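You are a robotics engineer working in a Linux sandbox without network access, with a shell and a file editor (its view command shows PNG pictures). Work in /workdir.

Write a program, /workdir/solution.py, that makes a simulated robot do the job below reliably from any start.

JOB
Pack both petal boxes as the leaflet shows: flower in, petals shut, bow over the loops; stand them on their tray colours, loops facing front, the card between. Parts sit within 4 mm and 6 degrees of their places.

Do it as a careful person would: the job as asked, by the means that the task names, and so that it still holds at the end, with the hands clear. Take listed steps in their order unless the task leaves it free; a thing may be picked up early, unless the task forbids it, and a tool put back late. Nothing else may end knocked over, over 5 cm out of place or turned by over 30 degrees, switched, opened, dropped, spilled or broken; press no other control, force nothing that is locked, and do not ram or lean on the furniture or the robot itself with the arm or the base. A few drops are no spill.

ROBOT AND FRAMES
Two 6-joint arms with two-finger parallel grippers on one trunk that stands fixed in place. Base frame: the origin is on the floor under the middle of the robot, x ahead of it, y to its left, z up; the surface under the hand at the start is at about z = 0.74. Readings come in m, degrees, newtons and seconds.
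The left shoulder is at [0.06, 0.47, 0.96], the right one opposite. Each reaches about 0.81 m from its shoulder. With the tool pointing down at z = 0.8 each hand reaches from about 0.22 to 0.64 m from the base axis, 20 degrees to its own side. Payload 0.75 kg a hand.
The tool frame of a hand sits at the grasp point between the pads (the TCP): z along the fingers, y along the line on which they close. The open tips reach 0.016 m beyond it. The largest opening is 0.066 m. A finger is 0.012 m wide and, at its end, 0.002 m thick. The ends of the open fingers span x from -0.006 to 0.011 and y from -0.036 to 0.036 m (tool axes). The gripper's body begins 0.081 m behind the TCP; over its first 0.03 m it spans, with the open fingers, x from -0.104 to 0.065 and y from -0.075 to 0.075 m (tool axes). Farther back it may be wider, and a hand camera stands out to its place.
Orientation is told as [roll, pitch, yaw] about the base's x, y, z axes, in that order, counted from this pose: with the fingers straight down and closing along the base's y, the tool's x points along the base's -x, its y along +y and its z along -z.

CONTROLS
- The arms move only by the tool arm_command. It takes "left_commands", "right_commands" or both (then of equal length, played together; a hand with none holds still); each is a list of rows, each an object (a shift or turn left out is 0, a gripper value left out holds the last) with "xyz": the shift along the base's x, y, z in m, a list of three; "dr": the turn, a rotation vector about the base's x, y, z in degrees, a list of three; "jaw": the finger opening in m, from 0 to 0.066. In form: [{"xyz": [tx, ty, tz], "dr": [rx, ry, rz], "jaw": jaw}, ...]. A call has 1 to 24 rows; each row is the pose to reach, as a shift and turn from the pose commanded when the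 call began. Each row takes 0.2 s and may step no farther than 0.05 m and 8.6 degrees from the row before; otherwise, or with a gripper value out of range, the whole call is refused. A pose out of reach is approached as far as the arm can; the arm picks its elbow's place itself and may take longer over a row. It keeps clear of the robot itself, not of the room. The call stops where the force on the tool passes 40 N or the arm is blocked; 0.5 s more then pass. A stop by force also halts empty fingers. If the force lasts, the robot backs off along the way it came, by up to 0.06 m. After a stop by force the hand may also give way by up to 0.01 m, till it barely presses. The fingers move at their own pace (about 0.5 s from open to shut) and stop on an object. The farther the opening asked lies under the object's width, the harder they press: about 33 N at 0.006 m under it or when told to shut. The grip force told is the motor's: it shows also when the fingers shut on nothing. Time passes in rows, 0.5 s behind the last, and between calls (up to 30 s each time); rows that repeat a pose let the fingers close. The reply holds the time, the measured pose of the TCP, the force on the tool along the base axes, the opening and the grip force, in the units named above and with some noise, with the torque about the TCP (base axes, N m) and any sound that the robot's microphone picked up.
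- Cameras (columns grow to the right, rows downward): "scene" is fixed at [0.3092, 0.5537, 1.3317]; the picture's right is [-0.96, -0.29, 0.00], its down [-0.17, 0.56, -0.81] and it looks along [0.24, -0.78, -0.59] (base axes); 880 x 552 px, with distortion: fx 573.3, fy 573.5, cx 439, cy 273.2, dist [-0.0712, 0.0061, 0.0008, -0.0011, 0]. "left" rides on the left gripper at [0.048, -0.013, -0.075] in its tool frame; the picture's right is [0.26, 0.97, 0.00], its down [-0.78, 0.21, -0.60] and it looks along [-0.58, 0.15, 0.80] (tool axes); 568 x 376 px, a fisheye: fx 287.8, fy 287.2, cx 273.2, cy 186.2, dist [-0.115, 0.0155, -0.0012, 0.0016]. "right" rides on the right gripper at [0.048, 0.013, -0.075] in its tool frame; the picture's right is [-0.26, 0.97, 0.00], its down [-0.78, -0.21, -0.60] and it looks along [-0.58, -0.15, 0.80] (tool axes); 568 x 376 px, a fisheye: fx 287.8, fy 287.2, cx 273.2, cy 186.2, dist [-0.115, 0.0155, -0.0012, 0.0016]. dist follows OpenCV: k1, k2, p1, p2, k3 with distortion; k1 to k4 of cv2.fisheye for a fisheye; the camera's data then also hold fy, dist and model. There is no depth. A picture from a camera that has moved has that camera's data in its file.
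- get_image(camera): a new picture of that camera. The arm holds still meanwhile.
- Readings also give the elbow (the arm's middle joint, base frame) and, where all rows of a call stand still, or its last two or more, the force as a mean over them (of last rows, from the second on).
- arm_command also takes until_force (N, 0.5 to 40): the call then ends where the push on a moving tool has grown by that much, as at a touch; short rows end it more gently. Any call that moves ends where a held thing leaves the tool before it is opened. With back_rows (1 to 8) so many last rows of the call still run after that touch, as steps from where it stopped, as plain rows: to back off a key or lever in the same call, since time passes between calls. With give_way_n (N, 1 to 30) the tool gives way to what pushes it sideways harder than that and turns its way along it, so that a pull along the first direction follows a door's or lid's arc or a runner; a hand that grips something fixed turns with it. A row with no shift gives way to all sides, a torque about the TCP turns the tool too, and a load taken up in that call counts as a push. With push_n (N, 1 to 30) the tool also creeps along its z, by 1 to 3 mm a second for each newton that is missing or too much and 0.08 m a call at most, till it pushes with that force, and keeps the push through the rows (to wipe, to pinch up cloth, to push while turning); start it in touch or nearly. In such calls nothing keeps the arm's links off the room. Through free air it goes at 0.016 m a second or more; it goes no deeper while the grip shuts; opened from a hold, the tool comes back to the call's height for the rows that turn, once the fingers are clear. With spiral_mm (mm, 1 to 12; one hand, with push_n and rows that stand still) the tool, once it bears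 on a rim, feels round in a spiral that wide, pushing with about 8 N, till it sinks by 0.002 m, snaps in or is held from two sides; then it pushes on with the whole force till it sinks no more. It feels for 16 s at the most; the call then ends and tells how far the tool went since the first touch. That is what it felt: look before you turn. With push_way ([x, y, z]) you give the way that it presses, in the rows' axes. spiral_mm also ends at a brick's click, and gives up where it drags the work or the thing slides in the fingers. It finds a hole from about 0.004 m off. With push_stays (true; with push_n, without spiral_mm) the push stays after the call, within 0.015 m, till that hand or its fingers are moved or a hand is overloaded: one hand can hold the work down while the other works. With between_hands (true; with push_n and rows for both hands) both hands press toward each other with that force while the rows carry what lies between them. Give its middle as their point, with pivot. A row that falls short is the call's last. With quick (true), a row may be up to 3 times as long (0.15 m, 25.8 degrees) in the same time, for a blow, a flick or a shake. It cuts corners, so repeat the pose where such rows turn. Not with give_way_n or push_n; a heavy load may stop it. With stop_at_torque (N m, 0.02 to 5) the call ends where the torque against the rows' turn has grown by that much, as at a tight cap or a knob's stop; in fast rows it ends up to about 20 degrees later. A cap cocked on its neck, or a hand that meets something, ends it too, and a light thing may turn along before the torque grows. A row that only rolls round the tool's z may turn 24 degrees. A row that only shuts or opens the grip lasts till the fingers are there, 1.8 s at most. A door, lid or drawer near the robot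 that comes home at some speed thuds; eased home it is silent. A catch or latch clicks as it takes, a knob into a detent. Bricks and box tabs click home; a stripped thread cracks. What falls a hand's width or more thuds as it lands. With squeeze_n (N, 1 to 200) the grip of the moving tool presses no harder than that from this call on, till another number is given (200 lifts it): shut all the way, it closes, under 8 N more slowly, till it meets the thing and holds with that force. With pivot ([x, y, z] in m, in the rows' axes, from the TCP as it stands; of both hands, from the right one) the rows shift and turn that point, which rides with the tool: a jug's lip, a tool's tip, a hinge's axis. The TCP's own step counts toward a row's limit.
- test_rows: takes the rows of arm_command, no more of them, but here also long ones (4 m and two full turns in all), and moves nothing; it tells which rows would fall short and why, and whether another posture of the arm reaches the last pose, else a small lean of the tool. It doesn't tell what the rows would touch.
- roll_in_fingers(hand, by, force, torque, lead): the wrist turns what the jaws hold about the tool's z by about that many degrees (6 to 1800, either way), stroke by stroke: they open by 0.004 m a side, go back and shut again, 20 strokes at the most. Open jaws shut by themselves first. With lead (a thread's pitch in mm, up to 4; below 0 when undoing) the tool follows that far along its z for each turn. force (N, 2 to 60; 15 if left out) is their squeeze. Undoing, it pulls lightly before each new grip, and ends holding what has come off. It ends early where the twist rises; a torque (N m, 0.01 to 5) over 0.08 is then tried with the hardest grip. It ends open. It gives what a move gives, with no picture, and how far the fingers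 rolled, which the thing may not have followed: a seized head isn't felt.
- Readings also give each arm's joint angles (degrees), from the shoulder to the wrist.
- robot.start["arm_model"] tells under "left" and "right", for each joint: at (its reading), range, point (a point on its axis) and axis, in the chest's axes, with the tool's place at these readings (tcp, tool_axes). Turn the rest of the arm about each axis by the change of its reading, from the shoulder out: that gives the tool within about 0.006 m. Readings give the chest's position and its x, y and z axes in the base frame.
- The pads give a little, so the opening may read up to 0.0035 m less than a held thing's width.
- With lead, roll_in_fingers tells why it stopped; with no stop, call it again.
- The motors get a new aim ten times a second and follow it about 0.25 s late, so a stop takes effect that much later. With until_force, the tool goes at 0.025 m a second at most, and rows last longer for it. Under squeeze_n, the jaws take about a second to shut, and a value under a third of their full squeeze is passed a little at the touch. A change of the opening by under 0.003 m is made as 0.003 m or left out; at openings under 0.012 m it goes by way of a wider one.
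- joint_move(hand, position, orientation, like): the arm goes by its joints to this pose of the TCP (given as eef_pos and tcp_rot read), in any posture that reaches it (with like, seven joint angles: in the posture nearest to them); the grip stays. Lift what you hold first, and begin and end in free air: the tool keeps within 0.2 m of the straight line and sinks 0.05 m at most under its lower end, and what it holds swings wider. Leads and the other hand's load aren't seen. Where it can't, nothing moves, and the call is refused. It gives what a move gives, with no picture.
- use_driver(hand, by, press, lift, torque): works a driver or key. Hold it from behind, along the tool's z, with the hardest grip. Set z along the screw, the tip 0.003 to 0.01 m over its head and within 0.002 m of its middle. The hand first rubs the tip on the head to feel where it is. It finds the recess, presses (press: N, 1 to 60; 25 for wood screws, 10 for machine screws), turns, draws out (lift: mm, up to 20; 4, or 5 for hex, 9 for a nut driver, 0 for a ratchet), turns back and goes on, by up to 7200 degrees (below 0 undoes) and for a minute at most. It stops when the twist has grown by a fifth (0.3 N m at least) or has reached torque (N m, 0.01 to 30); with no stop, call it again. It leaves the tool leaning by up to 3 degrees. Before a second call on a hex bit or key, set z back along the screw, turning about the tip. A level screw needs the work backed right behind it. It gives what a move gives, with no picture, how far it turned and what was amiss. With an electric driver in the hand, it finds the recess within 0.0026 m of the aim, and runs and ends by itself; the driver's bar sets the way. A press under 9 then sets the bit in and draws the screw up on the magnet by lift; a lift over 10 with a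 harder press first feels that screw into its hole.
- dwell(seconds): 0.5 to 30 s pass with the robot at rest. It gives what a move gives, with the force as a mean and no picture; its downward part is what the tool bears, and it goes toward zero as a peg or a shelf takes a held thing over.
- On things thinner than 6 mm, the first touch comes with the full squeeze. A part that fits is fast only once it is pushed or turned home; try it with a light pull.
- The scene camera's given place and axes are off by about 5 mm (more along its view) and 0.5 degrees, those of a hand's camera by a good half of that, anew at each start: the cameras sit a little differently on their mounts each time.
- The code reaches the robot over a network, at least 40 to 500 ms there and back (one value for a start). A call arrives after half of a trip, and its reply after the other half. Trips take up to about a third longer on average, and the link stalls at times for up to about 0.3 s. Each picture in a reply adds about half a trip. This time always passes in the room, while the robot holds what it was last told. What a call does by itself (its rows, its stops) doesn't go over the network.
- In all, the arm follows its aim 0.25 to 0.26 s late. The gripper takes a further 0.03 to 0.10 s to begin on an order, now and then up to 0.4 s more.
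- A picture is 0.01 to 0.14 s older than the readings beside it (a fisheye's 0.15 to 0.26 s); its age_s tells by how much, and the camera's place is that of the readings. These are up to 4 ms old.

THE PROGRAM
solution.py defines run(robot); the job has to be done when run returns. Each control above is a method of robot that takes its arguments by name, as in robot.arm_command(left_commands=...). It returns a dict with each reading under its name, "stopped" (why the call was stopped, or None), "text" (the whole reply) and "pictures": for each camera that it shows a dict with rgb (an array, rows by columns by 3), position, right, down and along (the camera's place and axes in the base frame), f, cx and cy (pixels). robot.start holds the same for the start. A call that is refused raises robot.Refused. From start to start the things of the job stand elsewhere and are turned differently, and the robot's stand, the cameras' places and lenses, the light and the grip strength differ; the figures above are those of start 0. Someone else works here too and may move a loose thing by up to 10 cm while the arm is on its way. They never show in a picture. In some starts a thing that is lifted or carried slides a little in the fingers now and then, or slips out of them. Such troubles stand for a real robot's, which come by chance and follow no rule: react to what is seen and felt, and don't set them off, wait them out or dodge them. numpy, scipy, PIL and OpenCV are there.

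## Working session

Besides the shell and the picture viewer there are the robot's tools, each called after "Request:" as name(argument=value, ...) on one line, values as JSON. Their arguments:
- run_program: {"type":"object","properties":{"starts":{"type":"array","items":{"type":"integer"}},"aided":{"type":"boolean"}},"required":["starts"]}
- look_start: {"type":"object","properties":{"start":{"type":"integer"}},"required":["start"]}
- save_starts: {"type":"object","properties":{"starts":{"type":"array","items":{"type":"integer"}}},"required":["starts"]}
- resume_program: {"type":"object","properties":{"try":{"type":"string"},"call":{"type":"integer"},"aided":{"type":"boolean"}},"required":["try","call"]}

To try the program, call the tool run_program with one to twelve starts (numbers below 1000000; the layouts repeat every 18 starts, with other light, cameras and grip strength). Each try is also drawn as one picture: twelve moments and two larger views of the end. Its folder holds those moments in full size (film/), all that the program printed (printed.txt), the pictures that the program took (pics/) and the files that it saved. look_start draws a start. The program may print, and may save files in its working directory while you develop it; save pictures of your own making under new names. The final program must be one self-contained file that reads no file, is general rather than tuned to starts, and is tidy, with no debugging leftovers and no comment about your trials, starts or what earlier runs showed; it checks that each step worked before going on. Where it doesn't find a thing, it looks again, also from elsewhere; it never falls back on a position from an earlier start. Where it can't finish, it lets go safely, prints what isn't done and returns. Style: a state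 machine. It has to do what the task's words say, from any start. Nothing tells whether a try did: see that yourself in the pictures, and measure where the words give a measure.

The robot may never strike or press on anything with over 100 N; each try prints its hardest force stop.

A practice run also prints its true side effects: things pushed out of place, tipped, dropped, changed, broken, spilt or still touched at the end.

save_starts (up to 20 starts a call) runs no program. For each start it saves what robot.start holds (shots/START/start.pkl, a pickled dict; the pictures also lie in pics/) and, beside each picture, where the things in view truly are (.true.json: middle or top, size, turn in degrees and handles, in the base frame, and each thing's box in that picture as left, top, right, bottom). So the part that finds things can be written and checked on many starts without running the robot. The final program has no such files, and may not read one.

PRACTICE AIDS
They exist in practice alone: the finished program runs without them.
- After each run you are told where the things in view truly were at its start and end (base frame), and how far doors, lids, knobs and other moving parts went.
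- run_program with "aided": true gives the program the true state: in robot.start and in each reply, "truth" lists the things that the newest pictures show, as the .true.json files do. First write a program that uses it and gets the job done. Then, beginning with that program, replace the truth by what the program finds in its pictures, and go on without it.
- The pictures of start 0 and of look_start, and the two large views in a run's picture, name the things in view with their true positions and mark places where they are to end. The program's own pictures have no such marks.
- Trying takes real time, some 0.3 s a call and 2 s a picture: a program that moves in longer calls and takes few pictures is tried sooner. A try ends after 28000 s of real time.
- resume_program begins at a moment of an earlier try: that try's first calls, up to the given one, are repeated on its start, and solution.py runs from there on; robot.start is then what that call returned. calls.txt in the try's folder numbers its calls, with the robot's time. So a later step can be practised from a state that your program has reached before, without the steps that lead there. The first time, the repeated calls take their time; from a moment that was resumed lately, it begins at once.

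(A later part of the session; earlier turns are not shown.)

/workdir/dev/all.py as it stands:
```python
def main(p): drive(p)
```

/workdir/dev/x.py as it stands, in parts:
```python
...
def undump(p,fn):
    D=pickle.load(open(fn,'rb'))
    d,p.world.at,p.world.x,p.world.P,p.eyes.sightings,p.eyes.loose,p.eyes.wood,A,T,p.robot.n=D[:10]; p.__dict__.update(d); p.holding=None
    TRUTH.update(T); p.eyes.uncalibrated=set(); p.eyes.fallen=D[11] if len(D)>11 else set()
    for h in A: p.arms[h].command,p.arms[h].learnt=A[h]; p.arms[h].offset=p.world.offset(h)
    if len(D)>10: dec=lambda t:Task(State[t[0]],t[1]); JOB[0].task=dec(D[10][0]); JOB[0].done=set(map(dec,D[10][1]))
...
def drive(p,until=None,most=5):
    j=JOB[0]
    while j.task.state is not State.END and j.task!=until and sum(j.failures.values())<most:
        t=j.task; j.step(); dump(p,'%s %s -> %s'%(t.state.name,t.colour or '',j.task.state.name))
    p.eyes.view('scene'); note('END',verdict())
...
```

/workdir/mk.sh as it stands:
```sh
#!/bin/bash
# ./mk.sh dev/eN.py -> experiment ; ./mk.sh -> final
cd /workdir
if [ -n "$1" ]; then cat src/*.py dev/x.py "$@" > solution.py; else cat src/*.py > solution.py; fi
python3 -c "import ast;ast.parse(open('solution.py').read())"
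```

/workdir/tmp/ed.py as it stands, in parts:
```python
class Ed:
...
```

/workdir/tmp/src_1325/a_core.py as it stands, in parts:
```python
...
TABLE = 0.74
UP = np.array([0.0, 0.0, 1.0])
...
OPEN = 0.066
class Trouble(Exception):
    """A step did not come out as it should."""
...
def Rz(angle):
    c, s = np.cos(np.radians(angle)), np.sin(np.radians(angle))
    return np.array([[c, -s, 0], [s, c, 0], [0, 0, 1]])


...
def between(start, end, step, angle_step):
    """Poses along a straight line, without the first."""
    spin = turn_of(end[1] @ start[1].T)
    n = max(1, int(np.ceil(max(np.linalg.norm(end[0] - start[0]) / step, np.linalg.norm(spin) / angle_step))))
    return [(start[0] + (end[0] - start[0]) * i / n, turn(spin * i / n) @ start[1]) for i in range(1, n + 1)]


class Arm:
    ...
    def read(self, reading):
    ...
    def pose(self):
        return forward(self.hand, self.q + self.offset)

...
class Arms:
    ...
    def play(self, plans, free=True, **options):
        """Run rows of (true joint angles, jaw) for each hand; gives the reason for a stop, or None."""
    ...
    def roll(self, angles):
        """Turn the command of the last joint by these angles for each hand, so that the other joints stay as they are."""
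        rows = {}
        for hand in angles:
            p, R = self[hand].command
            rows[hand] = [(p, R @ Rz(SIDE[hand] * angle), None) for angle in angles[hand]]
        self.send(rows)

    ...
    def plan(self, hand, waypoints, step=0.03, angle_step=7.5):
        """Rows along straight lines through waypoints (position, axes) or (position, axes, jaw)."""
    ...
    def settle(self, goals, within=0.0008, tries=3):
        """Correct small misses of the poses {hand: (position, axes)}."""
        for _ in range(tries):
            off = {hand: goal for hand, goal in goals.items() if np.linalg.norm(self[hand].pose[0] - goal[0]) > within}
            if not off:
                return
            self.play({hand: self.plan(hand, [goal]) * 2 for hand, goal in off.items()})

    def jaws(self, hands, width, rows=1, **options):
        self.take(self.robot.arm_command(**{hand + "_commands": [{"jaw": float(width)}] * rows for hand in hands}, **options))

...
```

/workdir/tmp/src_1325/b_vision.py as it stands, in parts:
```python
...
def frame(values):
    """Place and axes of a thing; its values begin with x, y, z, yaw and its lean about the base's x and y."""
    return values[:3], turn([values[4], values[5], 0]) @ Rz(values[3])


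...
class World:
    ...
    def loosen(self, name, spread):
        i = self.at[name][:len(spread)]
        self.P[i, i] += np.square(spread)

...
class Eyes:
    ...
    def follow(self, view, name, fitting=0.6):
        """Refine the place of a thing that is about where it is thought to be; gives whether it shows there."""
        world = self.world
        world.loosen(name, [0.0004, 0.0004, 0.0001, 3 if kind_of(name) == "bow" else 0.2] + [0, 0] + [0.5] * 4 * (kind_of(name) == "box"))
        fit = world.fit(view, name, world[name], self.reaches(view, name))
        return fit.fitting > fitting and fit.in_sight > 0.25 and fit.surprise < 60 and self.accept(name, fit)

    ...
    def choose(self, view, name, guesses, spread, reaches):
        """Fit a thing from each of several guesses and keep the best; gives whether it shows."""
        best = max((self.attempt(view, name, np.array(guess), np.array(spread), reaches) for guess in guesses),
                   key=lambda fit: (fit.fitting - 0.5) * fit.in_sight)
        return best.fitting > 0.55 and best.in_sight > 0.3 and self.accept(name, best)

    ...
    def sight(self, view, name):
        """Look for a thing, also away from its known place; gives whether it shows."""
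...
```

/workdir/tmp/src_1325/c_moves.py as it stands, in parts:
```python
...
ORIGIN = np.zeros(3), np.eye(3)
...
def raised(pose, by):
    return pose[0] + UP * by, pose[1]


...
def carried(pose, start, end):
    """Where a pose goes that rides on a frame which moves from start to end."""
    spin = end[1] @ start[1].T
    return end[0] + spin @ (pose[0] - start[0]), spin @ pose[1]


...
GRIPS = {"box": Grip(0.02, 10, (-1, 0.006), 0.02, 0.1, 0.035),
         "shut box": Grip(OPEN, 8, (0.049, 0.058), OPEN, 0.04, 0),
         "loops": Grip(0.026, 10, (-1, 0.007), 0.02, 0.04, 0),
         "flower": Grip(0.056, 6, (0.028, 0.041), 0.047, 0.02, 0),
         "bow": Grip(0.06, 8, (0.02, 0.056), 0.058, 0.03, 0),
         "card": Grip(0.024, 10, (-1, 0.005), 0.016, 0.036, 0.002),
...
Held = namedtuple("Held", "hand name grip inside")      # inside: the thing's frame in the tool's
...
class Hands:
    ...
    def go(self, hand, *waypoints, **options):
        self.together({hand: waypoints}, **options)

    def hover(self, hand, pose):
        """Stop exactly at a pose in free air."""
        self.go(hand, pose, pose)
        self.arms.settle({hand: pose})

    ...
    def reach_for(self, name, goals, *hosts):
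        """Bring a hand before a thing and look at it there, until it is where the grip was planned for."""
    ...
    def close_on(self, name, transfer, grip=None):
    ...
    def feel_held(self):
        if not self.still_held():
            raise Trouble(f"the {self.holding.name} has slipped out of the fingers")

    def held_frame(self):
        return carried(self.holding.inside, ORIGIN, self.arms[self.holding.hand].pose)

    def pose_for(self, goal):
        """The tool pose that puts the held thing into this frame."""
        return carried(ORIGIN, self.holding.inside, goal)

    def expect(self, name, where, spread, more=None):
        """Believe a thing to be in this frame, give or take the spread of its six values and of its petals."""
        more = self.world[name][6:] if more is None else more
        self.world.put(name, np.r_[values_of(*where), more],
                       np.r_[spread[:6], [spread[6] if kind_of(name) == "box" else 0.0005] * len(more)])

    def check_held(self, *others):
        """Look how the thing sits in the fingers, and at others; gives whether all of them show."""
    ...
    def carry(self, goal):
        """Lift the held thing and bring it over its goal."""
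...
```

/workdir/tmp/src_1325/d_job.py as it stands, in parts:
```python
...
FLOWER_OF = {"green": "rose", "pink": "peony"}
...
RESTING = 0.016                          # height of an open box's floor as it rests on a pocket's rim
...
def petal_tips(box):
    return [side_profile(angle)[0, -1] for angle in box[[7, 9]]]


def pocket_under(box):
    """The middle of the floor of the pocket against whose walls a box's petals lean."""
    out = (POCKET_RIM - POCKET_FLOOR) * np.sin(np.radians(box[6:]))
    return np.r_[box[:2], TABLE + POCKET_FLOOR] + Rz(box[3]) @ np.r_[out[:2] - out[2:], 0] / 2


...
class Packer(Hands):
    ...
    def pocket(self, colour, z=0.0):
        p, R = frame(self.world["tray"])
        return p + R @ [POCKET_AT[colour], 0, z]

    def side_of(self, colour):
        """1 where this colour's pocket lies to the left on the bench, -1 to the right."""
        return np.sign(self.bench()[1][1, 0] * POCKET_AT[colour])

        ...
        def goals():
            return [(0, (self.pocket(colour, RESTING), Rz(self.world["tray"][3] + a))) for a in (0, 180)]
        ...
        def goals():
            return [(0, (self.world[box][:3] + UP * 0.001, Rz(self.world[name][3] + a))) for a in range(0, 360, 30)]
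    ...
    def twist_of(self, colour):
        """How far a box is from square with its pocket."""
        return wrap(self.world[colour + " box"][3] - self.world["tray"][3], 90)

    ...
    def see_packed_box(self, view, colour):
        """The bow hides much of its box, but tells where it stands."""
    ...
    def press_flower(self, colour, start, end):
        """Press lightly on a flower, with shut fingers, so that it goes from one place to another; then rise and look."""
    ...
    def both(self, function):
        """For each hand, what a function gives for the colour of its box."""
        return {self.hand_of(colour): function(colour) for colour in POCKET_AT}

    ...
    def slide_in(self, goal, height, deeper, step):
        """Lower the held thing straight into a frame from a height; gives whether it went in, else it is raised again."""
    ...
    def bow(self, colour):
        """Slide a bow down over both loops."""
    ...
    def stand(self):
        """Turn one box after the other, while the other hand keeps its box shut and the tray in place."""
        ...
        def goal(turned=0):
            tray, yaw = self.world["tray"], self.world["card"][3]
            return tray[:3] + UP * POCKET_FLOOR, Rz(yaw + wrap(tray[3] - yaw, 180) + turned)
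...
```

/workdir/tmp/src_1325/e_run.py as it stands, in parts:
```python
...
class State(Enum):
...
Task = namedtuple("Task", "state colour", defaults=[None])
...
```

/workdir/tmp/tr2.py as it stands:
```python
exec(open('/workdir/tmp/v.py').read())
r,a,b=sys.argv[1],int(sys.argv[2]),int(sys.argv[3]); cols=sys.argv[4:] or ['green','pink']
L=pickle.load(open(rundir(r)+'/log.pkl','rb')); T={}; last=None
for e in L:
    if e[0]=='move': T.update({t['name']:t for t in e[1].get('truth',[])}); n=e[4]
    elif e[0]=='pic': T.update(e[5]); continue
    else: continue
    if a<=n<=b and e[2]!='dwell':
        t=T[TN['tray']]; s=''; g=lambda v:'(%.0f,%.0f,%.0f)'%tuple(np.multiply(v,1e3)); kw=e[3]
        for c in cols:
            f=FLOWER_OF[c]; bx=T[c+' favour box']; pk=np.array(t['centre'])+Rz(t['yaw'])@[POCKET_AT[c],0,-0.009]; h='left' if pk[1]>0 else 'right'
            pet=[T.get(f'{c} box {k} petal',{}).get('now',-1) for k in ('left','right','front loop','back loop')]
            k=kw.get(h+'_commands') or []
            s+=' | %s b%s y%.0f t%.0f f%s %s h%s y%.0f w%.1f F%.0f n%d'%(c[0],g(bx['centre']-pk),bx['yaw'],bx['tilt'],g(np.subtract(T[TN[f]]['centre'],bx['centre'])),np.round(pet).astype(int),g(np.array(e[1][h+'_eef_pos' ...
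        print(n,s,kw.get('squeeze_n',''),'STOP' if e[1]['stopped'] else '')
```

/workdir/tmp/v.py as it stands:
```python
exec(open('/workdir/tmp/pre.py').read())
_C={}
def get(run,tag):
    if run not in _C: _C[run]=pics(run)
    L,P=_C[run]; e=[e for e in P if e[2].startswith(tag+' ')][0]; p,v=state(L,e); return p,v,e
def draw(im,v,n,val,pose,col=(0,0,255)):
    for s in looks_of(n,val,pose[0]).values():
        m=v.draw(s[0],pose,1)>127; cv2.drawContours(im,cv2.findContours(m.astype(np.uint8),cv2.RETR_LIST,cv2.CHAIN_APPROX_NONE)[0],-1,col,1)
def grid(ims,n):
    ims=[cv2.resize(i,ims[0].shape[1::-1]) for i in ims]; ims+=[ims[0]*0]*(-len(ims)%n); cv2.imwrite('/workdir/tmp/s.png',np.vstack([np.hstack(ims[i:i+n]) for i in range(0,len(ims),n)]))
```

```bash
cd /workdir; python3 tmp/tr2.py 64:149 288 345 green | cut -c1-150; sed -n 74,100p runs/064_start149/notes.txt | cut -c1-200
```

```text
288  | g b(-5,-1,13) y-178 t13 f(6,1,14) [16  5  0  0] h(-1,5,51) y6 w65.7 F-0 n2  
293  | g b(-5,-1,13) y-178 t13 f(6,1,14) [8 6 0 0] h(0,9,41) y6 w65.7 F1 n2  
294  | g b(-5,-1,13) y-178 t13 f(6,1,14) [8 6 0 0] h(1,9,43) y6 w65.7 F-6 n2  
295  | g b(-5,-1,13) y-178 t13 f(6,1,14) [15  7  0  0] h(2,6,43) y6 w65.7 F1 n2  
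296  | g b(-5,-1,13) y-178 t13 f(6,1,14) [8 7 0 0] h(-0,9,41) y6 w65.7 F1 n2  
297  | g b(-5,-1,13) y-179 t13 f(6,1,14) [8 7 0 0] h(-0,9,41) y6 w65.7 F0 n2  
298  | g b(-5,-1,13) y-179 t13 f(6,1,14) [8 7 0 0] h(-0,9,41) y6 w65.7 F-1 n1  
299  | g b(-2,2,12) y177 t11 f(7,0,14) [0 0 0 0] h(1,9,41) y6 w56.4 F-0 n1 3 
300  | g b(-3,2,12) y177 t12 f(7,0,14) [0 0 0 0] h(-0,9,41) y6 w55.5 F1 n1 20 
301  | g b(-1,0,12) y-178 t12 f(7,1,14) [0 0 0 0] h(2,7,42) y11 w55.5 F-0 n3  
302  | g b(-1,-1,13) y-178 t12 f(7,1,14) [0 0 0 0] h(2,7,42) y11 w56.4 F1 n2 1.5 
303  | g b(-2,0,12) y-178 t12 f(8,0,14) [12  3  0  0] h(2,7,42) y12 w66.0 F-0 n2  
304  | g b(-2,0,12) y-178 t12 f(8,0,14) [14  3  0  0] h(2,7,42) y6 w66.0 F-0 n2  
309  | g b(-2,-1,12) y-179 t12 f(8,1,14) [13  4  0  0] h(2,8,42) y6 w66.0 F-0 n1  
310  | g b(-0,1,11) y179 t10 f(8,0,14) [0 0 0 0] h(2,8,42) y6 w55.8 F0 n1 3 
311  | g b(-1,0,11) y179 t10 f(9,1,14) [0 0 0 0] h(2,8,42) y6 w55.2 F0 n1 20 
312  | g b(-1,0,12) y-178 t10 f(8,1,14) [0 0 0 0] h(2,7,42) y9 w55.2 F3 n3  
313  | g b(-1,0,12) y-178 t12 f(8,1,14) [0 0 0 0] h(1,7,42) y11 w56.4 F0 n2 1.5 
314  | g b(2,2,6) y176 t0 f(7,0,16) [14  5  0  0] h(1,7,42) y12 w66.0 F-0 n2  
315  | g b(2,2,6) y176 t0 f(7,0,16) [16  5  0  0] h(2,7,42) y6 w66.0 F0 n2  
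320  | g b(2,1,6) y176 t0 f(7,1,16) [14  5  0  0] h(2,8,42) y6 w66.0 F-0 n2  
321  | g b(2,1,6) y176 t0 f(7,1,16) [24  6  0  0] h(-0,8,125) y6 w66.0 F-5 n7  
322  | g b(2,1,6) y176 t0 f(7,1,16) [24  6  0  0] h(0,8,126) y6 w66.0 F-4 n1 200 
323  | g b(2,1,6) y176 t0 f(7,1,16) [24  6  0  0] h(0,7,126) y6 w66.0 F-4 n0  
324  | g b(2,1,6) y176 t0 f(7,1,16) [24  6  0  0] h(1,7,127) y6 w66.0 F-4 n0  
325  | g b(2,1,6) y176 t0 f(7,1,16) [24  6  0  0] h(1,7,127) y6 w66.0 F-3 n0 200 
326  | g b(2,1,6) y176 t0 f(7,1,16) [24  6  0  0] h(-77,362,212) y4 w66.0 F-0 n16  
327  | g b(2,1,6) y176 t0 f(7,1,16) [24  6  0  0] h(-78,362,212) y4 w66.0 F-0 n0  
329  | g b(2,1,6) y176 t0 f(7,1,16) [24  6  0  0] h(-79,362,212) y4 w66.0 F-0 n0  
332  | g b(2,1,6) y176 t0 f(7,1,16) [24  6  0  0] h(2,5,121) y5 w66.0 F3 n16  
335  | g b(2,1,6) y176 t0 f(7,1,16) [11  6  0  0] h(7,8,45) y1 w63.9 F3 n15 5 
336  | g b(2,1,6) y176 t0 f(7,1,16) [13  6  0  0] h(7,7,43) y0 w63.9 F2 n2  
337  | g b(2,1,6) y176 t0 f(7,1,16) [13  6  0  0] h(7,7,43) y0 w63.9 F1 n2  
338  | g b(2,1,6) y176 t0 f(7,1,16) [13  6  0  0] h(8,7,43) y0 w63.9 F1 n0  
339  | g b(2,1,6) y176 t0 f(7,1,16) [14  6  0  0] h(8,7,43) y0 w63.9 F2 n0  
340  | g b(2,1,6) y176 t0 f(7,1,16) [12  6  0  0] h(7,8,43) y1 w63.9 F0 n2  
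341  | g b(2,0,7) y176 t0 f(7,1,15) [0 0 0 0] h(7,7,43) y1 w53.7 F0 n1 3 
342  | g b(2,0,7) y176 t0 f(7,1,15) [0 0 0 0] h(7,7,43) y1 w53.7 F-0 n2  
343  | g b(2,0,7) y176 t0 f(7,1,15) [0 0 0 0] h(7,7,43) y1 w52.8 F-0 n1 20 
344  | g b(1,0,6) y-179 t0 f(7,1,16) [0 0 0 0] h(6,7,43) y7 w53.1 F0 n3  
345  | g b(-1,0,6) y-180 t0 f(7,1,16) [0 0 0 0] h(5,7,43) y10 w54.6 F-0 n2 1.5 
  c276 r pink box: fit 69 sight 40 sur 2 [ -3.3  -0.9 -38.9 179.9   0.6   0.6  -0.    5.3  -0.2   3.2] true [332 -91 770] yaw -2.0 tilt 0.0 [-0.0, -0.0, -0.0, -0.0]
  G c290 t508 g None true [-0.0, 15.3, -0.0, 5.6] yaw -178.0 -178.5 tray [0.338, -0.003] -94.0 hand [347.2  84.9 792.8] card 0 fl [6. 1.]
  G c292 t509 p [7.4 3.1] true [-0.0, 7.4, -0.0, 3.6] yaw -7.0 172.7 tray [0.338, -0.003] -94.0 hand [342.4 -92.2 786.3] card 0 fl [0. 1.]
  G c306 t527 g None true [-0.0, 13.2, -0.0, 3.8] yaw -179.0 -178.4 tray [0.336, -0.002] -94.0 hand [348.6  88.1 783.7] card 0 fl [8. 1.]
  G c308 t528 p [5.4 5.4] true [-0.0, 5.3, -0.0, 5.5] yaw -8.0 171.6 tray [0.336, -0.002] -94.0 hand [341.8 -93.5 784.8] card 0 fl [-1.  2.]
  G c317 t541 g None true [-0.0, 15.1, -0.0, 5.0] yaw 176.0 -179.1 tray [0.336, -0.002] -94.0 hand [348.1  88.  783.7] card 0 fl [7. 1.]
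  G c319 t542 p [5.4 5.2] true [-0.0, 5.3, -0.0, 5.3] yaw -8.0 171.7 tray [0.336, -0.002] -94.0 hand [341.5 -92.2 784.9] card 0 fl [0. 3.]
!! STAND: the gaps between the petals do not show
== call 319 t 542 real 779 STAND  -> RECOVER
== call 327 t 559 real 797 RECOVER  -> SURVEY
== call 328 t 559 real 799 SURVEY  -> CLEAR
== call 328 t 559 real 799 CLEAR  -> FETCH_TRAY
== call 328 t 559 real 799 FETCH_TRAY  -> SEAT
== call 328 t 559 real 799 SEAT  -> STAND
  c331 r second bow: fit 95 sight 98 sur 1 [335.8 -91.6 804.  172.6   1.9  -2.2] true [328 -91 810] yaw 172.0 tilt 4.0 
  c331 r pink box: fit 82 sight 55 sur 0 [335.9 -91.5 746.  172.5   0.    0.   -0.    6.7   0.    5.2] true [330 -92 746] yaw -8.0 tilt 0.0 [-0.0, 5.6, -0.0, 5.5]
  c331 r pink box: fit 54 sight 75 sur 1 [335.9 -91.7 746.  172.2   0.    0.    0.   14.    0.    7. ] true [330 -92 746] yaw -8.0 tilt 0.0 [-0.0, 5.6, -0.0, 5.5]
  c331 r pink box: fit 53 sight 75 sur 0 [335.9 -91.3 746.  172.5  -0.    0.   -0.   25.    0.    4.4] true [330 -92 746] yaw -8.0 tilt 0.0 [-0.0, 5.6, -0.0, 5.5]
  c331 r pink box: fit 25 sight 57 sur 0 [335.9 -91.6 746.  172.7   0.   -0.    0.    5.9   0.   25. ] true [330 -92 746] yaw -8.0 tilt 0.0 [-0.0, 5.6, -0.0, 5.5]
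  c334 l first bow: fit 76 sight 82 sur 3 [ 348.4   89.2  804.  -182.8   -0.2   -0.5] true [343  90 810] yaw 176.0 tilt 4.0 
  c334 l green box: fit 44 sight 34 sur 0 [ 348.4   89.1  746.  -182.6    0.    -0.    -0.     5.8   -0.1    6.5] true [344  89 746] yaw 176.0 tilt 0.0 [-0.0, 23.9, -0.0, 5.6]
  c334 l green box: fit 64 sight 64 sur 3 [ 348.4   89.   746.  -183.4    0.    -0.     0.    23.2   -0.1    9.8] true [344  89 746] yaw 176.0 tilt 0.0 [-0.0, 23.9, -0.0, 5.6]
  c334 l green box: fit 71 sight 56 sur 1 [ 348.4   89.2  746.  -183.7    0.     0.    -0.    24.2   -0.     6.4] true [344  89 746] yaw 176.0 tilt 0.0 [-0.0, 23.9, -0.0, 5.6]
  c334 l green box: fit 15 sight 51 sur 0 [ 348.2   89.2  746.  -182.7   -0.    -0.    -0.     3.9   -0.1   25. ] true [344  89 746] yaw 176.0 tilt 0.0 [-0.0, 23.9, -0.0, 5.6]
  G c349 t594 g [4.8 5.1] true [-0.0, 4.6, -0.0, 5.3] yaw 179.0 -179.6 tray [0.336, -0.002] -95.0 hand [349.9  87.6 785.2] card 0 fl [7. 1.]
  G c351 t596 p [4.9 4.7] true [-0.0, 4.8, -0.0, 4.9] yaw -9.0 171.1 tray [0.336, -0.002] -95.0 hand [339.7 -93.1 784.1] card 0 fl [0. 3.]
== call 352 t 599 real 863 STAND  -> CARD
```

```bash
cd /workdir; cat > tmp/p1.py <<'EOF'
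exec(open('/workdir/tmp/ed.py').read())
a=Ed('a_core.py')
a.between('    def settle(self, goals','    def jaws(','''    def settle(self, goals, within=0.0008):
        """Correct small misses of the poses {hand: (position, axes)}, more leniently the longer it takes."""
        for lenience in (0, 0, 0, 0.0005, 0.0008, 0.0012, 0.0016, 0.002):
            off = {hand: goal for hand, goal in goals.items() if np.linalg.norm(self[hand].pose[0] - goal[0]) > within + lenience}
            if not off:
                return
            self.play({hand: self.plan(hand, [goal]) * 2 for hand, goal in off.items()})

''')
c=Ed('c_moves.py')
c('''# How far a thing's values may be off in the hand''','''PACKED_GRIPS = GRIPS["shut box"], GRIPS["loops"]
# How far a thing's values may be off in the hand''')
c('''        self.holding = Held(hand, name, grip, carried(self.taken_from, self.arms[hand].pose, ORIGIN))
''','''        p, R = carried(self.taken_from, self.arms[hand].pose, ORIGIN)
        self.holding = Held(hand, name, grip, (p * [1, 0, 1] if grip in PACKED_GRIPS else p, R))
''')
d=Ed('d_job.py')
d('''        p, R = self.holding.inside
        self.holding = self.holding._replace(inside=(p * [1, 0, 1], R))
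''','')
d('if grip in (GRIPS["shut box"], GRIPS["loops"]):','if grip in PACKED_GRIPS:')
d('''ROCKING = [''','''SINKING = (0.006, 12), (0.009, 20), (0.012, 36), (0.015, 55), (RESTING, 70)      # its floor's heights, with its petals' angles
TURNING_DRIFT = np.array([-0.0013, 0, 0])        # how far a pinched box strays as the wrist turns it
ROCKING = [''')
# set_out
d('''        for _ in range(4):
            transfer = self.reach_for(name, goals())
            hand = transfer.hand
            self.close_on(name, transfer)
            self.carry(transfer.goal)
            before = self.pocket(colour)
''','''        for again in range(4):
            transfer = self.reach_for(name, goals())
            hand = transfer.hand
            self.close_on(name, transfer)
            self.carry(transfer.goal)
            if again:       # taking the box off the tray may have pushed that
                self.world.loosen("tray", [0.003, 0.003, 0, 1.5])
            before = self.pocket(colour)
''')
d('[:2]) < 0.0035 and np.hypot(*box[4:6]) < 5','[:2]) < 0.0045 and np.hypot(*box[4:6]) < 5')
d('''    def see_box(self, hand, colour):
        name, view = colour + " box", self.eyes.view(hand)
        self.world.loosen(name, [0.001, 0.001, 0.0003, 1.5, 0, 0, 4, 4, 4, 4])
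        if not (self.see_packed_box(view, colour) if colour in self.bows else self.eyes.sight(view, name)):
            raise Trouble(f"the {name} does not show on the tray")
''','''    def see_open_box(self, view, colour, place):
        """An open box may stand at any depth in its pocket, or hang with one edge on the rim."""
        name = colour + " box"
        yaw = self.world[name][3]
        guesses = [[*place[:2], TABLE + z, yaw, 0, 0, *[angle] * 4] for z, angle in SINKING]
        guesses += [[*place[:2], TABLE + 0.012, yaw, *(Rz(yaw + 90 * k) @ [0, 8, 0])[:2], *np.roll([20, 15, 58, 15], k)] for k in range(4)]
        return self.eyes.choose(view, name, guesses, [0.002, 0.002, 0.0015, 2, 1.5, 1.5, 9, 9, 9, 9], (20, 12, 8, 5, 3, 3))

    def see_box(self, hand, colour):
        name, view = colour + " box", self.eyes.view(hand)
        self.world.loosen(name, [0.001, 0.001, 0.0003, 1.5, 0, 0, 4, 4, 4, 4])
        if colour in self.bows:
            seen = self.see_packed_box(view, colour)
        else:
            seen = self.eyes.follow(view, name, 0.8) or self.see_open_box(view, colour, self.world[name]) or self.eyes.sight(view, name)
        if not seen:
            raise Trouble(f"the {name} does not show on the tray")
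''')
d.between('''        for level in (0.011, 0.0098, 0.0086, 0.0074):''','''    def both(''','''        for level in (0.011, 0.0098, 0.0086, 0.0074):
            box = self.world[name]
            start = np.r_[self.world[FLOWER_OF[colour] if box[6:].mean() > 60 else name][:2], box[2]]
            way = frame(box)[1][:, 2] * 0.025 if hangs(box) else self.pocket(colour) - start
            end = np.r_[start[:2] + np.clip(way[:2], -0.0035, 0.0035), TABLE + level]
            if not self.see_open_box(self.press_flower(colour, start, end), colour, end):
                raise Trouble(f"the {name} does not show in its pocket")
            if hangs(self.world[name]):
                self.world.loosen("tray", [0.003, 0.003, 0, 1.5])
            elif sum(petal_tips(self.world[name])) < OPEN + 0.004:
                return
        raise Trouble(f"the {name} does not sink into its pocket")

''')
d('''def nearest(goals''','''def hangs(box):
    """Whether a box leans as it does with one edge on its pocket's rim."""
    return np.hypot(*box[4:6]) > 5


def nearest(goals''')
d('''< 0.0045 and np.hypot(*box[4:6]) < 5
                    and''','''< 0.0045 and not hangs(box)
                    and''')
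EOF
python3 tmp/p1.py && ./mk.sh && echo ok
```

```text
ok
```

```bash
cd /workdir; cat > tmp/p2.py <<'EOF'
exec(open('/workdir/tmp/ed.py').read())
d=Ed('d_job.py')
d.between('''        for level in (0.011, 0.0098, 0.0086, 0.0074):''','''    def both(''','''        for level in (0.011, 0.0098, 0.0086, 0.0074):
            box = self.world[name]
            flat = box[6:].mean() > 60
            start = np.r_[self.world[FLOWER_OF[colour] if flat else name][:2], box[2]]
            downhill = start + 0.025 * frame(box)[1][:, 2]
            middle = self.pocket(colour) if flat else downhill if hangs(box) else pocket_under(box)
            end = np.r_[start[:2] + np.clip((middle - start)[:2], -0.0035, 0.0035), TABLE + level]
            if not self.see_open_box(self.press_flower(colour, start, end), colour, end):
                raise Trouble(f"the {name} does not show in its pocket")
            if sum(petal_tips(self.world[name])) < OPEN + 0.004 and not hangs(self.world[name]):
                return
        raise Trouble(f"the {name} does not sink into its pocket")

''')
d.between('''    def slide_in(''','''    def bow(''','''    def lower_to(self, place, deeper, step):
        """Lower a hand to a pose; gives by how much it stays off it."""
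        hand = self.holding.hand
        self.go(hand, *[raised(place, -deeper)] * 2, step=step, free=False)
        return self.arms[hand].pose[0] - place[0]

    def poise(self, goal, height):
        """Bring the held thing exactly over a frame; gives the tool pose that has it in that frame."""
        hand, place = self.holding.hand, self.pose_for(goal)
        self.go(hand, raised(place, height + 0.007))
        self.hover(hand, raised(place, height))
        return place

    def slide_on(self, goal):
        """Lower the held bow into a frame; gives whether it went there, else it is raised again."""
        hand, place = self.holding.hand, self.poise(goal, 0.033)
        width = self.arms[hand].width
        if self.lower_to(place, 0.002, 0.004)[2] < 0.005 and abs(self.arms[hand].width - width) < 0.002:
            return True
        self.go(hand, raised(place, 0.04), step=0.01, free=False)
        return False

''')
d('self.slide_in(nearest(goals(), transfer.goal), 0.033, 0.002, 0.004)','self.slide_on(nearest(goals(), transfer.goal))')
d.between('''        floor, yaw = self.world[name][:3], self.world[name][3] - self.twist_of(colour)
        turned''','''    def stand(''','''        floor, yaw = self.held_frame()[0], self.world[name][3] - self.twist_of(colour)
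        turned = Rz(yaw - 90 * self.side_of(colour))
        self.go(hand, *[self.pose_for((floor + UP * z, axes)) for z, axes in ((0, Rz(yaw)), *[(0.021, Rz(yaw))] * 2, (0.021, turned))],
                step=0.007)
        self.check_held()
        place = self.poise((floor - TURNING_DRIFT, turned), 0.019)
        miss = self.lower_to(place, 0.001, 0.003)
        if np.linalg.norm(miss) > 0.0045:       # an edge rests on the rim, which pushes the hand toward the pocket
            way = miss * [1, 1, 0] / np.linalg.norm(miss[:2])
            self.lower_to((place[0] + 0.009 * way, place[1]), -0.002, 0.002)
            floor, place = floor + 0.005 * way, (place[0] + 0.005 * way, place[1])
            miss = self.lower_to(place, 0.001, 0.002)
        self.feel_held()
        self.holding = None
        self.expect(name, (floor, turned), [0.002, 0.002, 0.0003, 1.5, 0.2, 0.2, 1], [0, 5, 0, 5])
        if np.linalg.norm(miss) > 0.0045:
            raise Trouble(f"the {name} does not go into its pocket")
        self.unseated.discard(colour)

''')
EOF
python3 tmp/p2.py && ./mk.sh && echo ok; cat dev/e53.py; grep -n "== call" runs/059_start141/notes.txt | head -30
```

```text
ok
DROPS={'green':[],'pink':[]}
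LOST=[]; _sh=Packer.still_held
Packer.still_held=lambda p:(LOST.pop() and False) if LOST else _sh(p)
_tb=Packer.turn_box
def _tb2(p,colour):
    if not DROPS[colour]: return _tb(p,colour)
    a=DROPS[colour].pop(0); name,hand=colour+' box',p.hand_of(colour)
    p.arms.jaw(hand,0,squeeze_n=8); p.hold(hand,name,GRIPS["shut box"]); p.unseated.add(colour); floor,yaw=p.world[name][:3],p.world[name][3]-p.twist_of(colour); s=p.side_of(colour)
    p.go(hand,*[p.pose_for((floor+UP*z,Rz(b))) for z,b in ((0,yaw),(0.021,yaw),(0.021,yaw),(0.021,yaw-a*s))],step=0.007)
    p.arms.jaw(hand,OPEN,squeeze_n=200); p.go(hand,p.pose_for((floor+UP*0.021,Rz(yaw-(a+12)*s))))
    LOST.append(1)
    peek(p,'dropped',None); raise Trouble('injected drop')
Packer.turn_box=_tb2
def main(p):
    undump(p,'/workdir/runs/059_start141/s327.pkl'); DROPS["green"]+=[12,80]; DROPS["pink"]+=[60]; drive(p,Task(State.CARD),most=7)
1:== call 2 t 5 real 5 WAKE  -> SURVEY
2:== call 28 t 54 real 73 SURVEY  -> CLEAR
13:== call 101 t 186 real 252 CLEAR  -> FETCH_TRAY
16:== call 116 t 212 real 288 FETCH_TRAY  -> SET_OUT
21:== call 134 t 241 real 328 SET_OUT green -> FLOWER
37:== call 188 t 309 real 419 FLOWER green -> SINK
42:== call 200 t 330 real 446 SINK green -> SET_OUT
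47:== call 221 t 363 real 499 SET_OUT pink -> FLOWER
53:== call 241 t 390 real 539 FLOWER pink -> SINK
61:== call 260 t 420 real 587 SINK pink -> SHUT
66:== call 282 t 452 real 641 SHUT  -> BOW
72:== call 305 t 488 real 699 BOW green -> BOW
78:== call 327 t 524 real 755 BOW pink -> STAND
86:== call 359 t 574 real 839 STAND  -> RECOVER
87:== call 369 t 591 real 865 RECOVER  -> SURVEY
88:== call 370 t 591 real 868 SURVEY  -> CLEAR
89:== call 370 t 591 real 868 CLEAR  -> FETCH_TRAY
90:== call 370 t 591 real 868 FETCH_TRAY  -> STAND
97:== call 384 t 618 real 912 STAND  -> RECOVER
98:== call 394 t 635 real 937 RECOVER  -> SURVEY
99:== call 395 t 635 real 940 SURVEY  -> CLEAR
100:== call 395 t 635 real 940 CLEAR  -> FETCH_TRAY
101:== call 395 t 635 real 940 FETCH_TRAY  -> STAND
108:== call 402 t 652 real 963 STAND  -> RECOVER
109:== call 410 t 667 real 981 RECOVER  -> SURVEY
110:== call 411 t 667 real 983 SURVEY  -> CLEAR
111:== call 411 t 667 real 983 CLEAR  -> FETCH_TRAY
112:== call 411 t 667 real 983 FETCH_TRAY  -> STAND
119:== call 418 t 684 real 1006 STAND  -> RECOVER
120:== call 426 t 699 real 1027 RECOVER  -> SURVEY
```

```bash
cd /workdir; cat > dev/e55.py <<'EOF'
def main(p):
    undump(p,'/workdir/runs/059_start141/s327.pkl'); TURNING_DRIFT[:]=[0.0045,0,0]; drive(p,Task(State.CARD),most=2)
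EOF
./mk.sh dev/e55.py
```

```text
(no output)
```

Request:
resume_program(try="runs/059_start141", call=327, aided=true)

```text
start 141: the program ran to its end; ended at 601 s after 55 calls; force stops 0; side effects: none; picture: runs/066_start141/film.png
truly, at the start (base frame, m): wooden favour tray middle [0.594, -0.03, 0.749], turned -90.0 degrees; green favour box middle [0.326, -0.006, 0.74], turned -100.0 degrees; yellow wax rose middle [0.476, -0.049, 0.755], turned 175.0 degrees; ribbon bow middle [0.463, 0.188, 0.746], turned -11.0 degrees; pink favour box middle [0.463, -0.158, 0.74], turned -157.0 degrees; purple wax peony middle [0.443, -0.294, 0.75], turned -14.0 degrees; ribbon bow middle [0.352, -0.14, 0.746], turned -84.0 degrees; greeting card middle [0.584, -0.303, 0.773], turned -111.0 degrees; pink box left petal middle [0.482, -0.205, 0.752], turned to 72.2 degrees (shut 0.0, open 70.0); pink box back loop petal middle [0.411, -0.18, 0.757], turned to 72.1 degrees (shut 0.0, open 70.0); card holder middle [0.584, -0.303, 0.75], turned -111.0 degrees; pink box front loop petal middle [0.515, -0.136, 0.757], turned to 72.1 degrees (shut 0.0, open 70.0); pink box right petal middle [0.444, -0.112, 0.752], turned to 72.2 degrees (shut 0.0, open 70.0); green box front loop petal middle [0.335, 0.05, 0.757], turned to 72.1 degrees (shut 0.0, open 70.0); green box right petal middle [0.276, 0.002, 0.752], turned to 72.2 degrees (shut 0.0, open 70.0); green box left petal middle [0.376, -0.015, 0.752], turned to 72.2 degrees (shut 0.0, open 70.0)
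truly, at the end (base frame, m): wooden favour tray middle [0.336, 0.0, 0.749], turned -92.0 degrees; green favour box middle [0.339, 0.09, 0.746], turned 2.0 degrees; yellow wax rose middle [0.34, 0.091, 0.762], turned 56.0 degrees; ribbon bow middle [0.34, 0.09, 0.81], turned -178.0 degrees; pink favour box middle [0.332, -0.09, 0.746], turned -6.0 degrees; ribbon bow middle [0.332, -0.09, 0.81], turned -6.0 degrees; greeting card middle [0.584, -0.303, 0.773], turned -111.0 degrees; green box back loop petal middle [0.361, 0.091, 0.779], turned to -0.0 degrees (shut 0.0, open 70.0); pink box back loop petal middle [0.353, -0.092, 0.779], turned to -0.0 degrees (shut 0.0, open 70.0); green box front loop petal middle [0.318, 0.09, 0.779], turned to -0.0 degrees (shut 0.0, open 70.0); pink box front loop petal middle [0.311, -0.087, 0.779], turned to -0.0 degrees (shut 0.0, open 70.0); green box right petal middle [0.34, 0.064, 0.772], turned to 4.1 degrees (shut 0.0, open 70.0); pink box left petal middle [0.335, -0.063, 0.772], turned to 5.7 degrees (shut 0.0, open 70.0); pink box right petal middle [0.329, -0.116, 0.772], turned to 5.0 degrees (shut 0.0, open 70.0); green box left petal middle [0.339, 0.117, 0.772], turned to 6.3 degrees (shut 0.0, open 70.0); card holder middle [0.584, -0.303, 0.75], turned -111.0 degrees
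truly, parts that move: pink box left petal turns from 0 (shut) to 70 (open) degrees: 72.2 at the start, -0 to 72.2 on the way, 5.7 at the end; pink box back loop petal turns from 0 (shut) to 70 (open) degrees: 72.1 at the start, -0 to 72.1 on the way, -0 at the end; pink box front loop petal turns from 0 (shut) to 70 (open) degrees: 72.1 at the start, -0 to 72.1 on the way, -0 at the end; pink box right petal turns from 0 (shut) to 70 (open) degrees: 72.2 at the start, -0 to 72.2 on the way, 5 at the end; green box front loop petal turns from 0 (shut) to 70 (open) degrees: 72.1 at the start, -0 to 72.1 on the way, -0 at the end; green box right petal turns from 0 (shut) to 70 (open) degrees: 72.2 at the start, -0 to 72.2 on the way, 4.1 at the end; green box left petal turns from 0 (shut) to 70 (open) degrees: 72.2 at the start, -0 to 72.2 on the way, 6.3 at the end; green box back loop petal turns from 0 (shut) to 70 (open) degrees: -0 at the start, -0 to -0 on the way, -0 at the end
```

```bash
cd /workdir; python3 tmp/tr2.py 66:141 8 36 | cut -c1-220; cut -c1-170 runs/066_start141/notes.txt | tail -14
```

```text
  c334 l second bow: fit 83 sight 99 sur 0 [337.8  89.6 804.  -88.    0.6  -0.5] true [338  91 810] yaw -89.0 tilt 0.0 
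  c334 l green box: fit 84 sight 49 sur 1 [338.2  89.2 746.  -88.2   0.    0.    0.    4.4  -0.    9. ] true [339  91 746] yaw 91.0 tilt 0.0 [-0.0, 7.3, -0.0, 4.5]
  c334 l green box: fit 42 sight 68 sur 1 [337.4  89.2 746.  -88.1   0.   -0.    0.    9.2   0.   14. ] true [339  91 746] yaw 91.0 tilt 0.0 [-0.0, 7.3, -0.0, 4.5]
  c334 l green box: fit 10 sight 52 sur 0 [337.6  89.4 746.  -87.9   0.   -0.    0.   25.    0.    6.4] true [339  91 746] yaw 91.0 tilt 0.0 [-0.0, 7.3, -0.0, 4.5]
  c334 l green box: fit 48 sight 73 sur 1 [338.4  89.1 746.  -88.2   0.    0.    0.    3.6  -0.   25. ] true [339  91 746] yaw 91.0 tilt 0.0 [-0.0, 7.3, -0.0, 4.5]
  G c342 t551 g [4.5 7.4] true [-0.0, 4.5, -0.0, 7.3] yaw 91.0 -87.8 tray [0.335, 0.001] -92.0 hand [337.9  92.8 784.9] card 0 fl [-1.  0.]
  G c344 t552 p [6.8 5.3] true [-0.0, 7.0, -0.0, 5.3] yaw -96.0 84.1 tray [0.335, 0.001] -92.0 hand [333.2 -93.2 784.5] card 0 fl [-1.  0.]
  c355 l green box: fit 35 sight 48 sur 1 [ -2.7   0.3 -36.7 180.1  -0.4  -0.8   0.3   4.1  -0.6   7.3] true [337  91 768] yaw -2.0 tilt 0.0 [-0.0, -0.0, -0.0, -0.0]
  c364 r pink box: fit 54 sight 38 sur 2 [ -2.9  -0.8 -37.4 180.6   0.3   0.6   0.1   6.7  -0.3   3.7] true [330 -91 766] yaw -1.0 tilt 0.0 [-0.0, -0.0, -0.0, -0.0]
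  G c378 t597 g [4.1 6.2] true [-0.0, 4.1, -0.0, 6.3] yaw 2.0 -177.5 tray [0.336, 0.0] -92.0 hand [342.4  86.9 783.8] card 0 fl [1. 1.]
  G c380 t598 p [5. 6.] true [-0.0, 5.0, -0.0, 5.7] yaw -6.0 173.4 tray [0.336, 0.0] -92.0 hand [337.7 -90.2 783.6] card 0 fl [0. 0.]
== call 381 t 600 real 147 STAND  -> SEAT
== call 381 t 600 real 147 SEAT  -> CARD
END tray [0.336, 0.0] -92 | g [0, 0] z6 yaw 4 tilt 0 [-0.0, 6.3, -0.0, 4.1] fl [-1, 1] z16 t0 bow [0, 1] z64 y0 t3 | p [0, -1] z6 yaw -4 tilt 0 [-0.0, 5.7, -0.0, 5.0] fl 
```

```bash
cd /workdir; python3 tmp/tr2.py 66:141 348 375 | cut -c1-220
```

```text
348  | g b(1,0,6) y91 t0 f(-1,0,16) [7 4 0 0] h(-2,-2,41) y90 w66.1 F0 n2 | p b(0,-0,6) y-96 t0 f(-1,0,11) [5 7 0 0] h(1,-10,43) y-97 w66.1 F2 n2  
349  | g b(1,0,6) y91 t0 f(-1,0,16) [7 4 0 0] h(-2,-2,41) y90 w66.1 F-3 n2 | p b(0,-0,6) y-96 t0 f(-1,0,11) [5 7 0 0] h(1,-10,43) y-97 w66.1 F2 n0  
350  | g b(1,0,6) y91 t0 f(-1,0,16) [7 4 0 0] h(-3,-1,41) y90 w66.1 F-1 n2 | p b(0,-0,6) y-96 t0 f(-1,0,11) [5 7 0 0] h(1,-10,43) y-97 w66.1 F-0 n2  
351  | g b(1,0,7) y91 t0 f(-1,0,15) [0 0 0 0] h(-2,-2,41) y90 w54.0 F1 n1 | p b(-1,-0,7) y-96 t0 f(0,0,10) [0 0 0 0] h(1,-10,43) y-97 w54.0 F0 n1 3 
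352  | g b(-0,0,7) y91 t0 f(0,0,15) [0 0 0 0] h(-2,-2,41) y90 w53.6 F-1 n1 | p b(-1,-0,7) y-96 t0 f(0,0,10) [0 0 0 0] h(1,-10,43) y-97 w54.0 F-1 n0 8 
353  | g b(-1,0,28) y-2 t0 f(1,0,-6) [0 0 0 0] h(1,-6,62) y-4 w53.6 F2 n18 | p b(-1,-0,7) y-96 t0 f(0,0,10) [0 0 0 0] h(1,-10,43) y-97 w54.0 F1 n0  
356  | g b(-4,2,32) y-2 t1 f(4,-2,-10) [0 0 0 0] h(-2,-4,67) y-4 w53.6 F-4 n1 | p b(-1,-0,7) y-96 t0 f(0,0,10) [0 0 0 0] h(1,-10,43) y-97 w54.0 F1 n0  
357  | g b(-4,0,25) y-2 t1 f(4,0,-3) [0 0 0 0] h(-2,-5,60) y-4 w53.6 F1 n2 | p b(-1,-0,7) y-96 t0 f(0,0,10) [0 0 0 0] h(1,-10,43) y-97 w54.0 F0 n0  
358  | g b(-6,0,12) y-2 t13 f(6,0,10) [0 0 0 0] h(0,-6,46) y-3 w53.6 F11 n8 | p b(-1,-0,7) y-96 t0 f(0,0,10) [0 0 0 0] h(1,-10,43) y-97 w54.0 F0 n0  
359  | g b(-1,-2,10) y-2 t9 f(1,2,12) [0 0 0 0] h(3,-8,44) y-4 w54.0 F4 n5 | p b(-1,-0,7) y-96 t0 f(0,0,10) [0 0 0 0] h(1,-10,43) y-97 w54.0 F1 n0  
360  | g b(-1,-1,6) y-2 t0 f(1,1,16) [0 0 0 0] h(1,-7,40) y-4 w54.0 F4 n4 | p b(-1,-0,7) y-96 t0 f(0,0,10) [0 0 0 0] h(1,-10,43) y-97 w54.0 F-1 n0  
361  | g b(-1,-1,6) y-2 t0 f(1,1,16) [0 0 0 0] h(1,-7,40) y-3 w54.0 F4 n0 | p b(0,-0,7) y-96 t0 f(-1,0,10) [0 0 0 0] h(1,-10,43) y-97 w54.0 F0 n1 8 
362  | g b(-1,-1,6) y-2 t0 f(1,1,16) [0 0 0 0] h(1,-7,40) y-3 w54.0 F4 n0 | p b(-2,-2,26) y-1 t0 f(0,0,11) [0 0 0 0] h(4,-8,63) y-2 w54.0 F0 n18  
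365  | g b(-1,-1,6) y-2 t0 f(1,1,16) [0 0 0 0] h(1,-7,40) y-3 w54.0 F4 n0 | p b(-8,1,32) y-2 t1 f(0,0,10) [0 0 0 0] h(-3,-5,68) y-3 w54.0 F-4 n1  
366  | g b(-1,-1,6) y-2 t0 f(1,1,16) [0 0 0 0] h(1,-7,40) y-3 w54.0 F4 n0 | p b(-5,2,25) y-2 t1 f(0,-1,11) [0 0 0 0] h(-0,-5,62) y-3 w54.0 F2 n2  
367  | g b(-1,-1,6) y-2 t0 f(1,1,16) [0 0 0 0] h(1,-7,40) y-3 w54.0 F4 n0 | p b(-5,1,25) y-2 t1 f(0,0,10) [0 0 0 0] h(-1,-5,62) y-3 w54.0 F0 n2  
368  | g b(-1,-1,6) y-2 t0 f(1,1,16) [0 0 0 0] h(1,-7,40) y-3 w54.0 F4 n0 | p b(-8,1,12) y-2 t13 f(2,-1,11) [0 0 0 0] h(2,-6,47) y-3 w54.0 F11 n8  
369  | g b(-1,-1,6) y-2 t0 f(1,1,16) [0 0 0 0] h(1,-7,40) y-3 w54.0 F5 n0 | p b(-3,1,11) y-2 t10 f(2,0,10) [0 0 0 0] h(6,-5,46) y-2 w54.0 F5 n5  
370  | g b(-1,-1,6) y-2 t0 f(1,1,16) [0 0 0 0] h(1,-7,40) y-3 w54.0 F5 n0 | p b(-2,1,7) y-2 t2 f(1,0,11) [0 0 0 0] h(5,-5,42) y-3 w54.0 F3 n4  
371  | g b(-1,-1,7) y-2 t0 f(1,1,15) [0 0 0 0] h(1,-7,40) y-3 w54.0 F-1 n2 | p b(-2,1,7) y-2 t2 f(0,0,11) [0 0 0 0] h(4,-6,42) y-3 w54.0 F-0 n2  
372  | g b(-1,-2,7) y-2 t0 f(1,2,15) [0 0 0 0] h(1,-8,40) y-3 w53.6 F0 n1 | p b(-2,1,7) y-2 t2 f(0,0,11) [0 0 0 0] h(4,-6,42) y-3 w53.6 F-1 n1 20 
373  | g b(-0,0,7) y3 t1 f(-1,1,15) [0 0 0 0] h(2,-5,41) y2 w53.6 F2 n3 | p b(-1,1,7) y-8 t2 f(1,-1,11) [0 0 0 0] h(5,-6,42) y-9 w53.6 F1 n3  
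374  | g b(-0,0,7) y3 t1 f(-1,1,15) [0 0 0 0] h(2,-5,41) y5 w54.7 F1 n2 | p b(-1,-0,7) y-7 t1 f(0,0,11) [0 0 0 0] h(4,-6,42) y-11 w54.7 F-2 n2 1.5 
375  | g b(-0,0,6) y2 t0 f(-1,1,16) [6 4 0 0] h(1,-6,40) y7 w65.7 F0 n2 | p b(-1,-0,6) y-6 t0 f(0,0,11) [6 5 0 0] h(4,-6,42) y-13 w65.7 F-0 n2  
```

```bash
cd /workdir; ./mk.sh dev/all.py; cat dev/sum.sh
```

```text
#!/bin/bash
# dev/sum.sh RUN : troubles and verdict of each start
for d in /workdir/runs/$1_start*; do echo "=== $(basename $d) $(grep '^== call' $d/notes.txt | tail -1 | cut -c3-40)"; grep -E '^(!!|END|  call|Traceback)' $d/notes.txt | cut -c1-${2:-330} | uniq -c | sed 's/^ *//'; done
```

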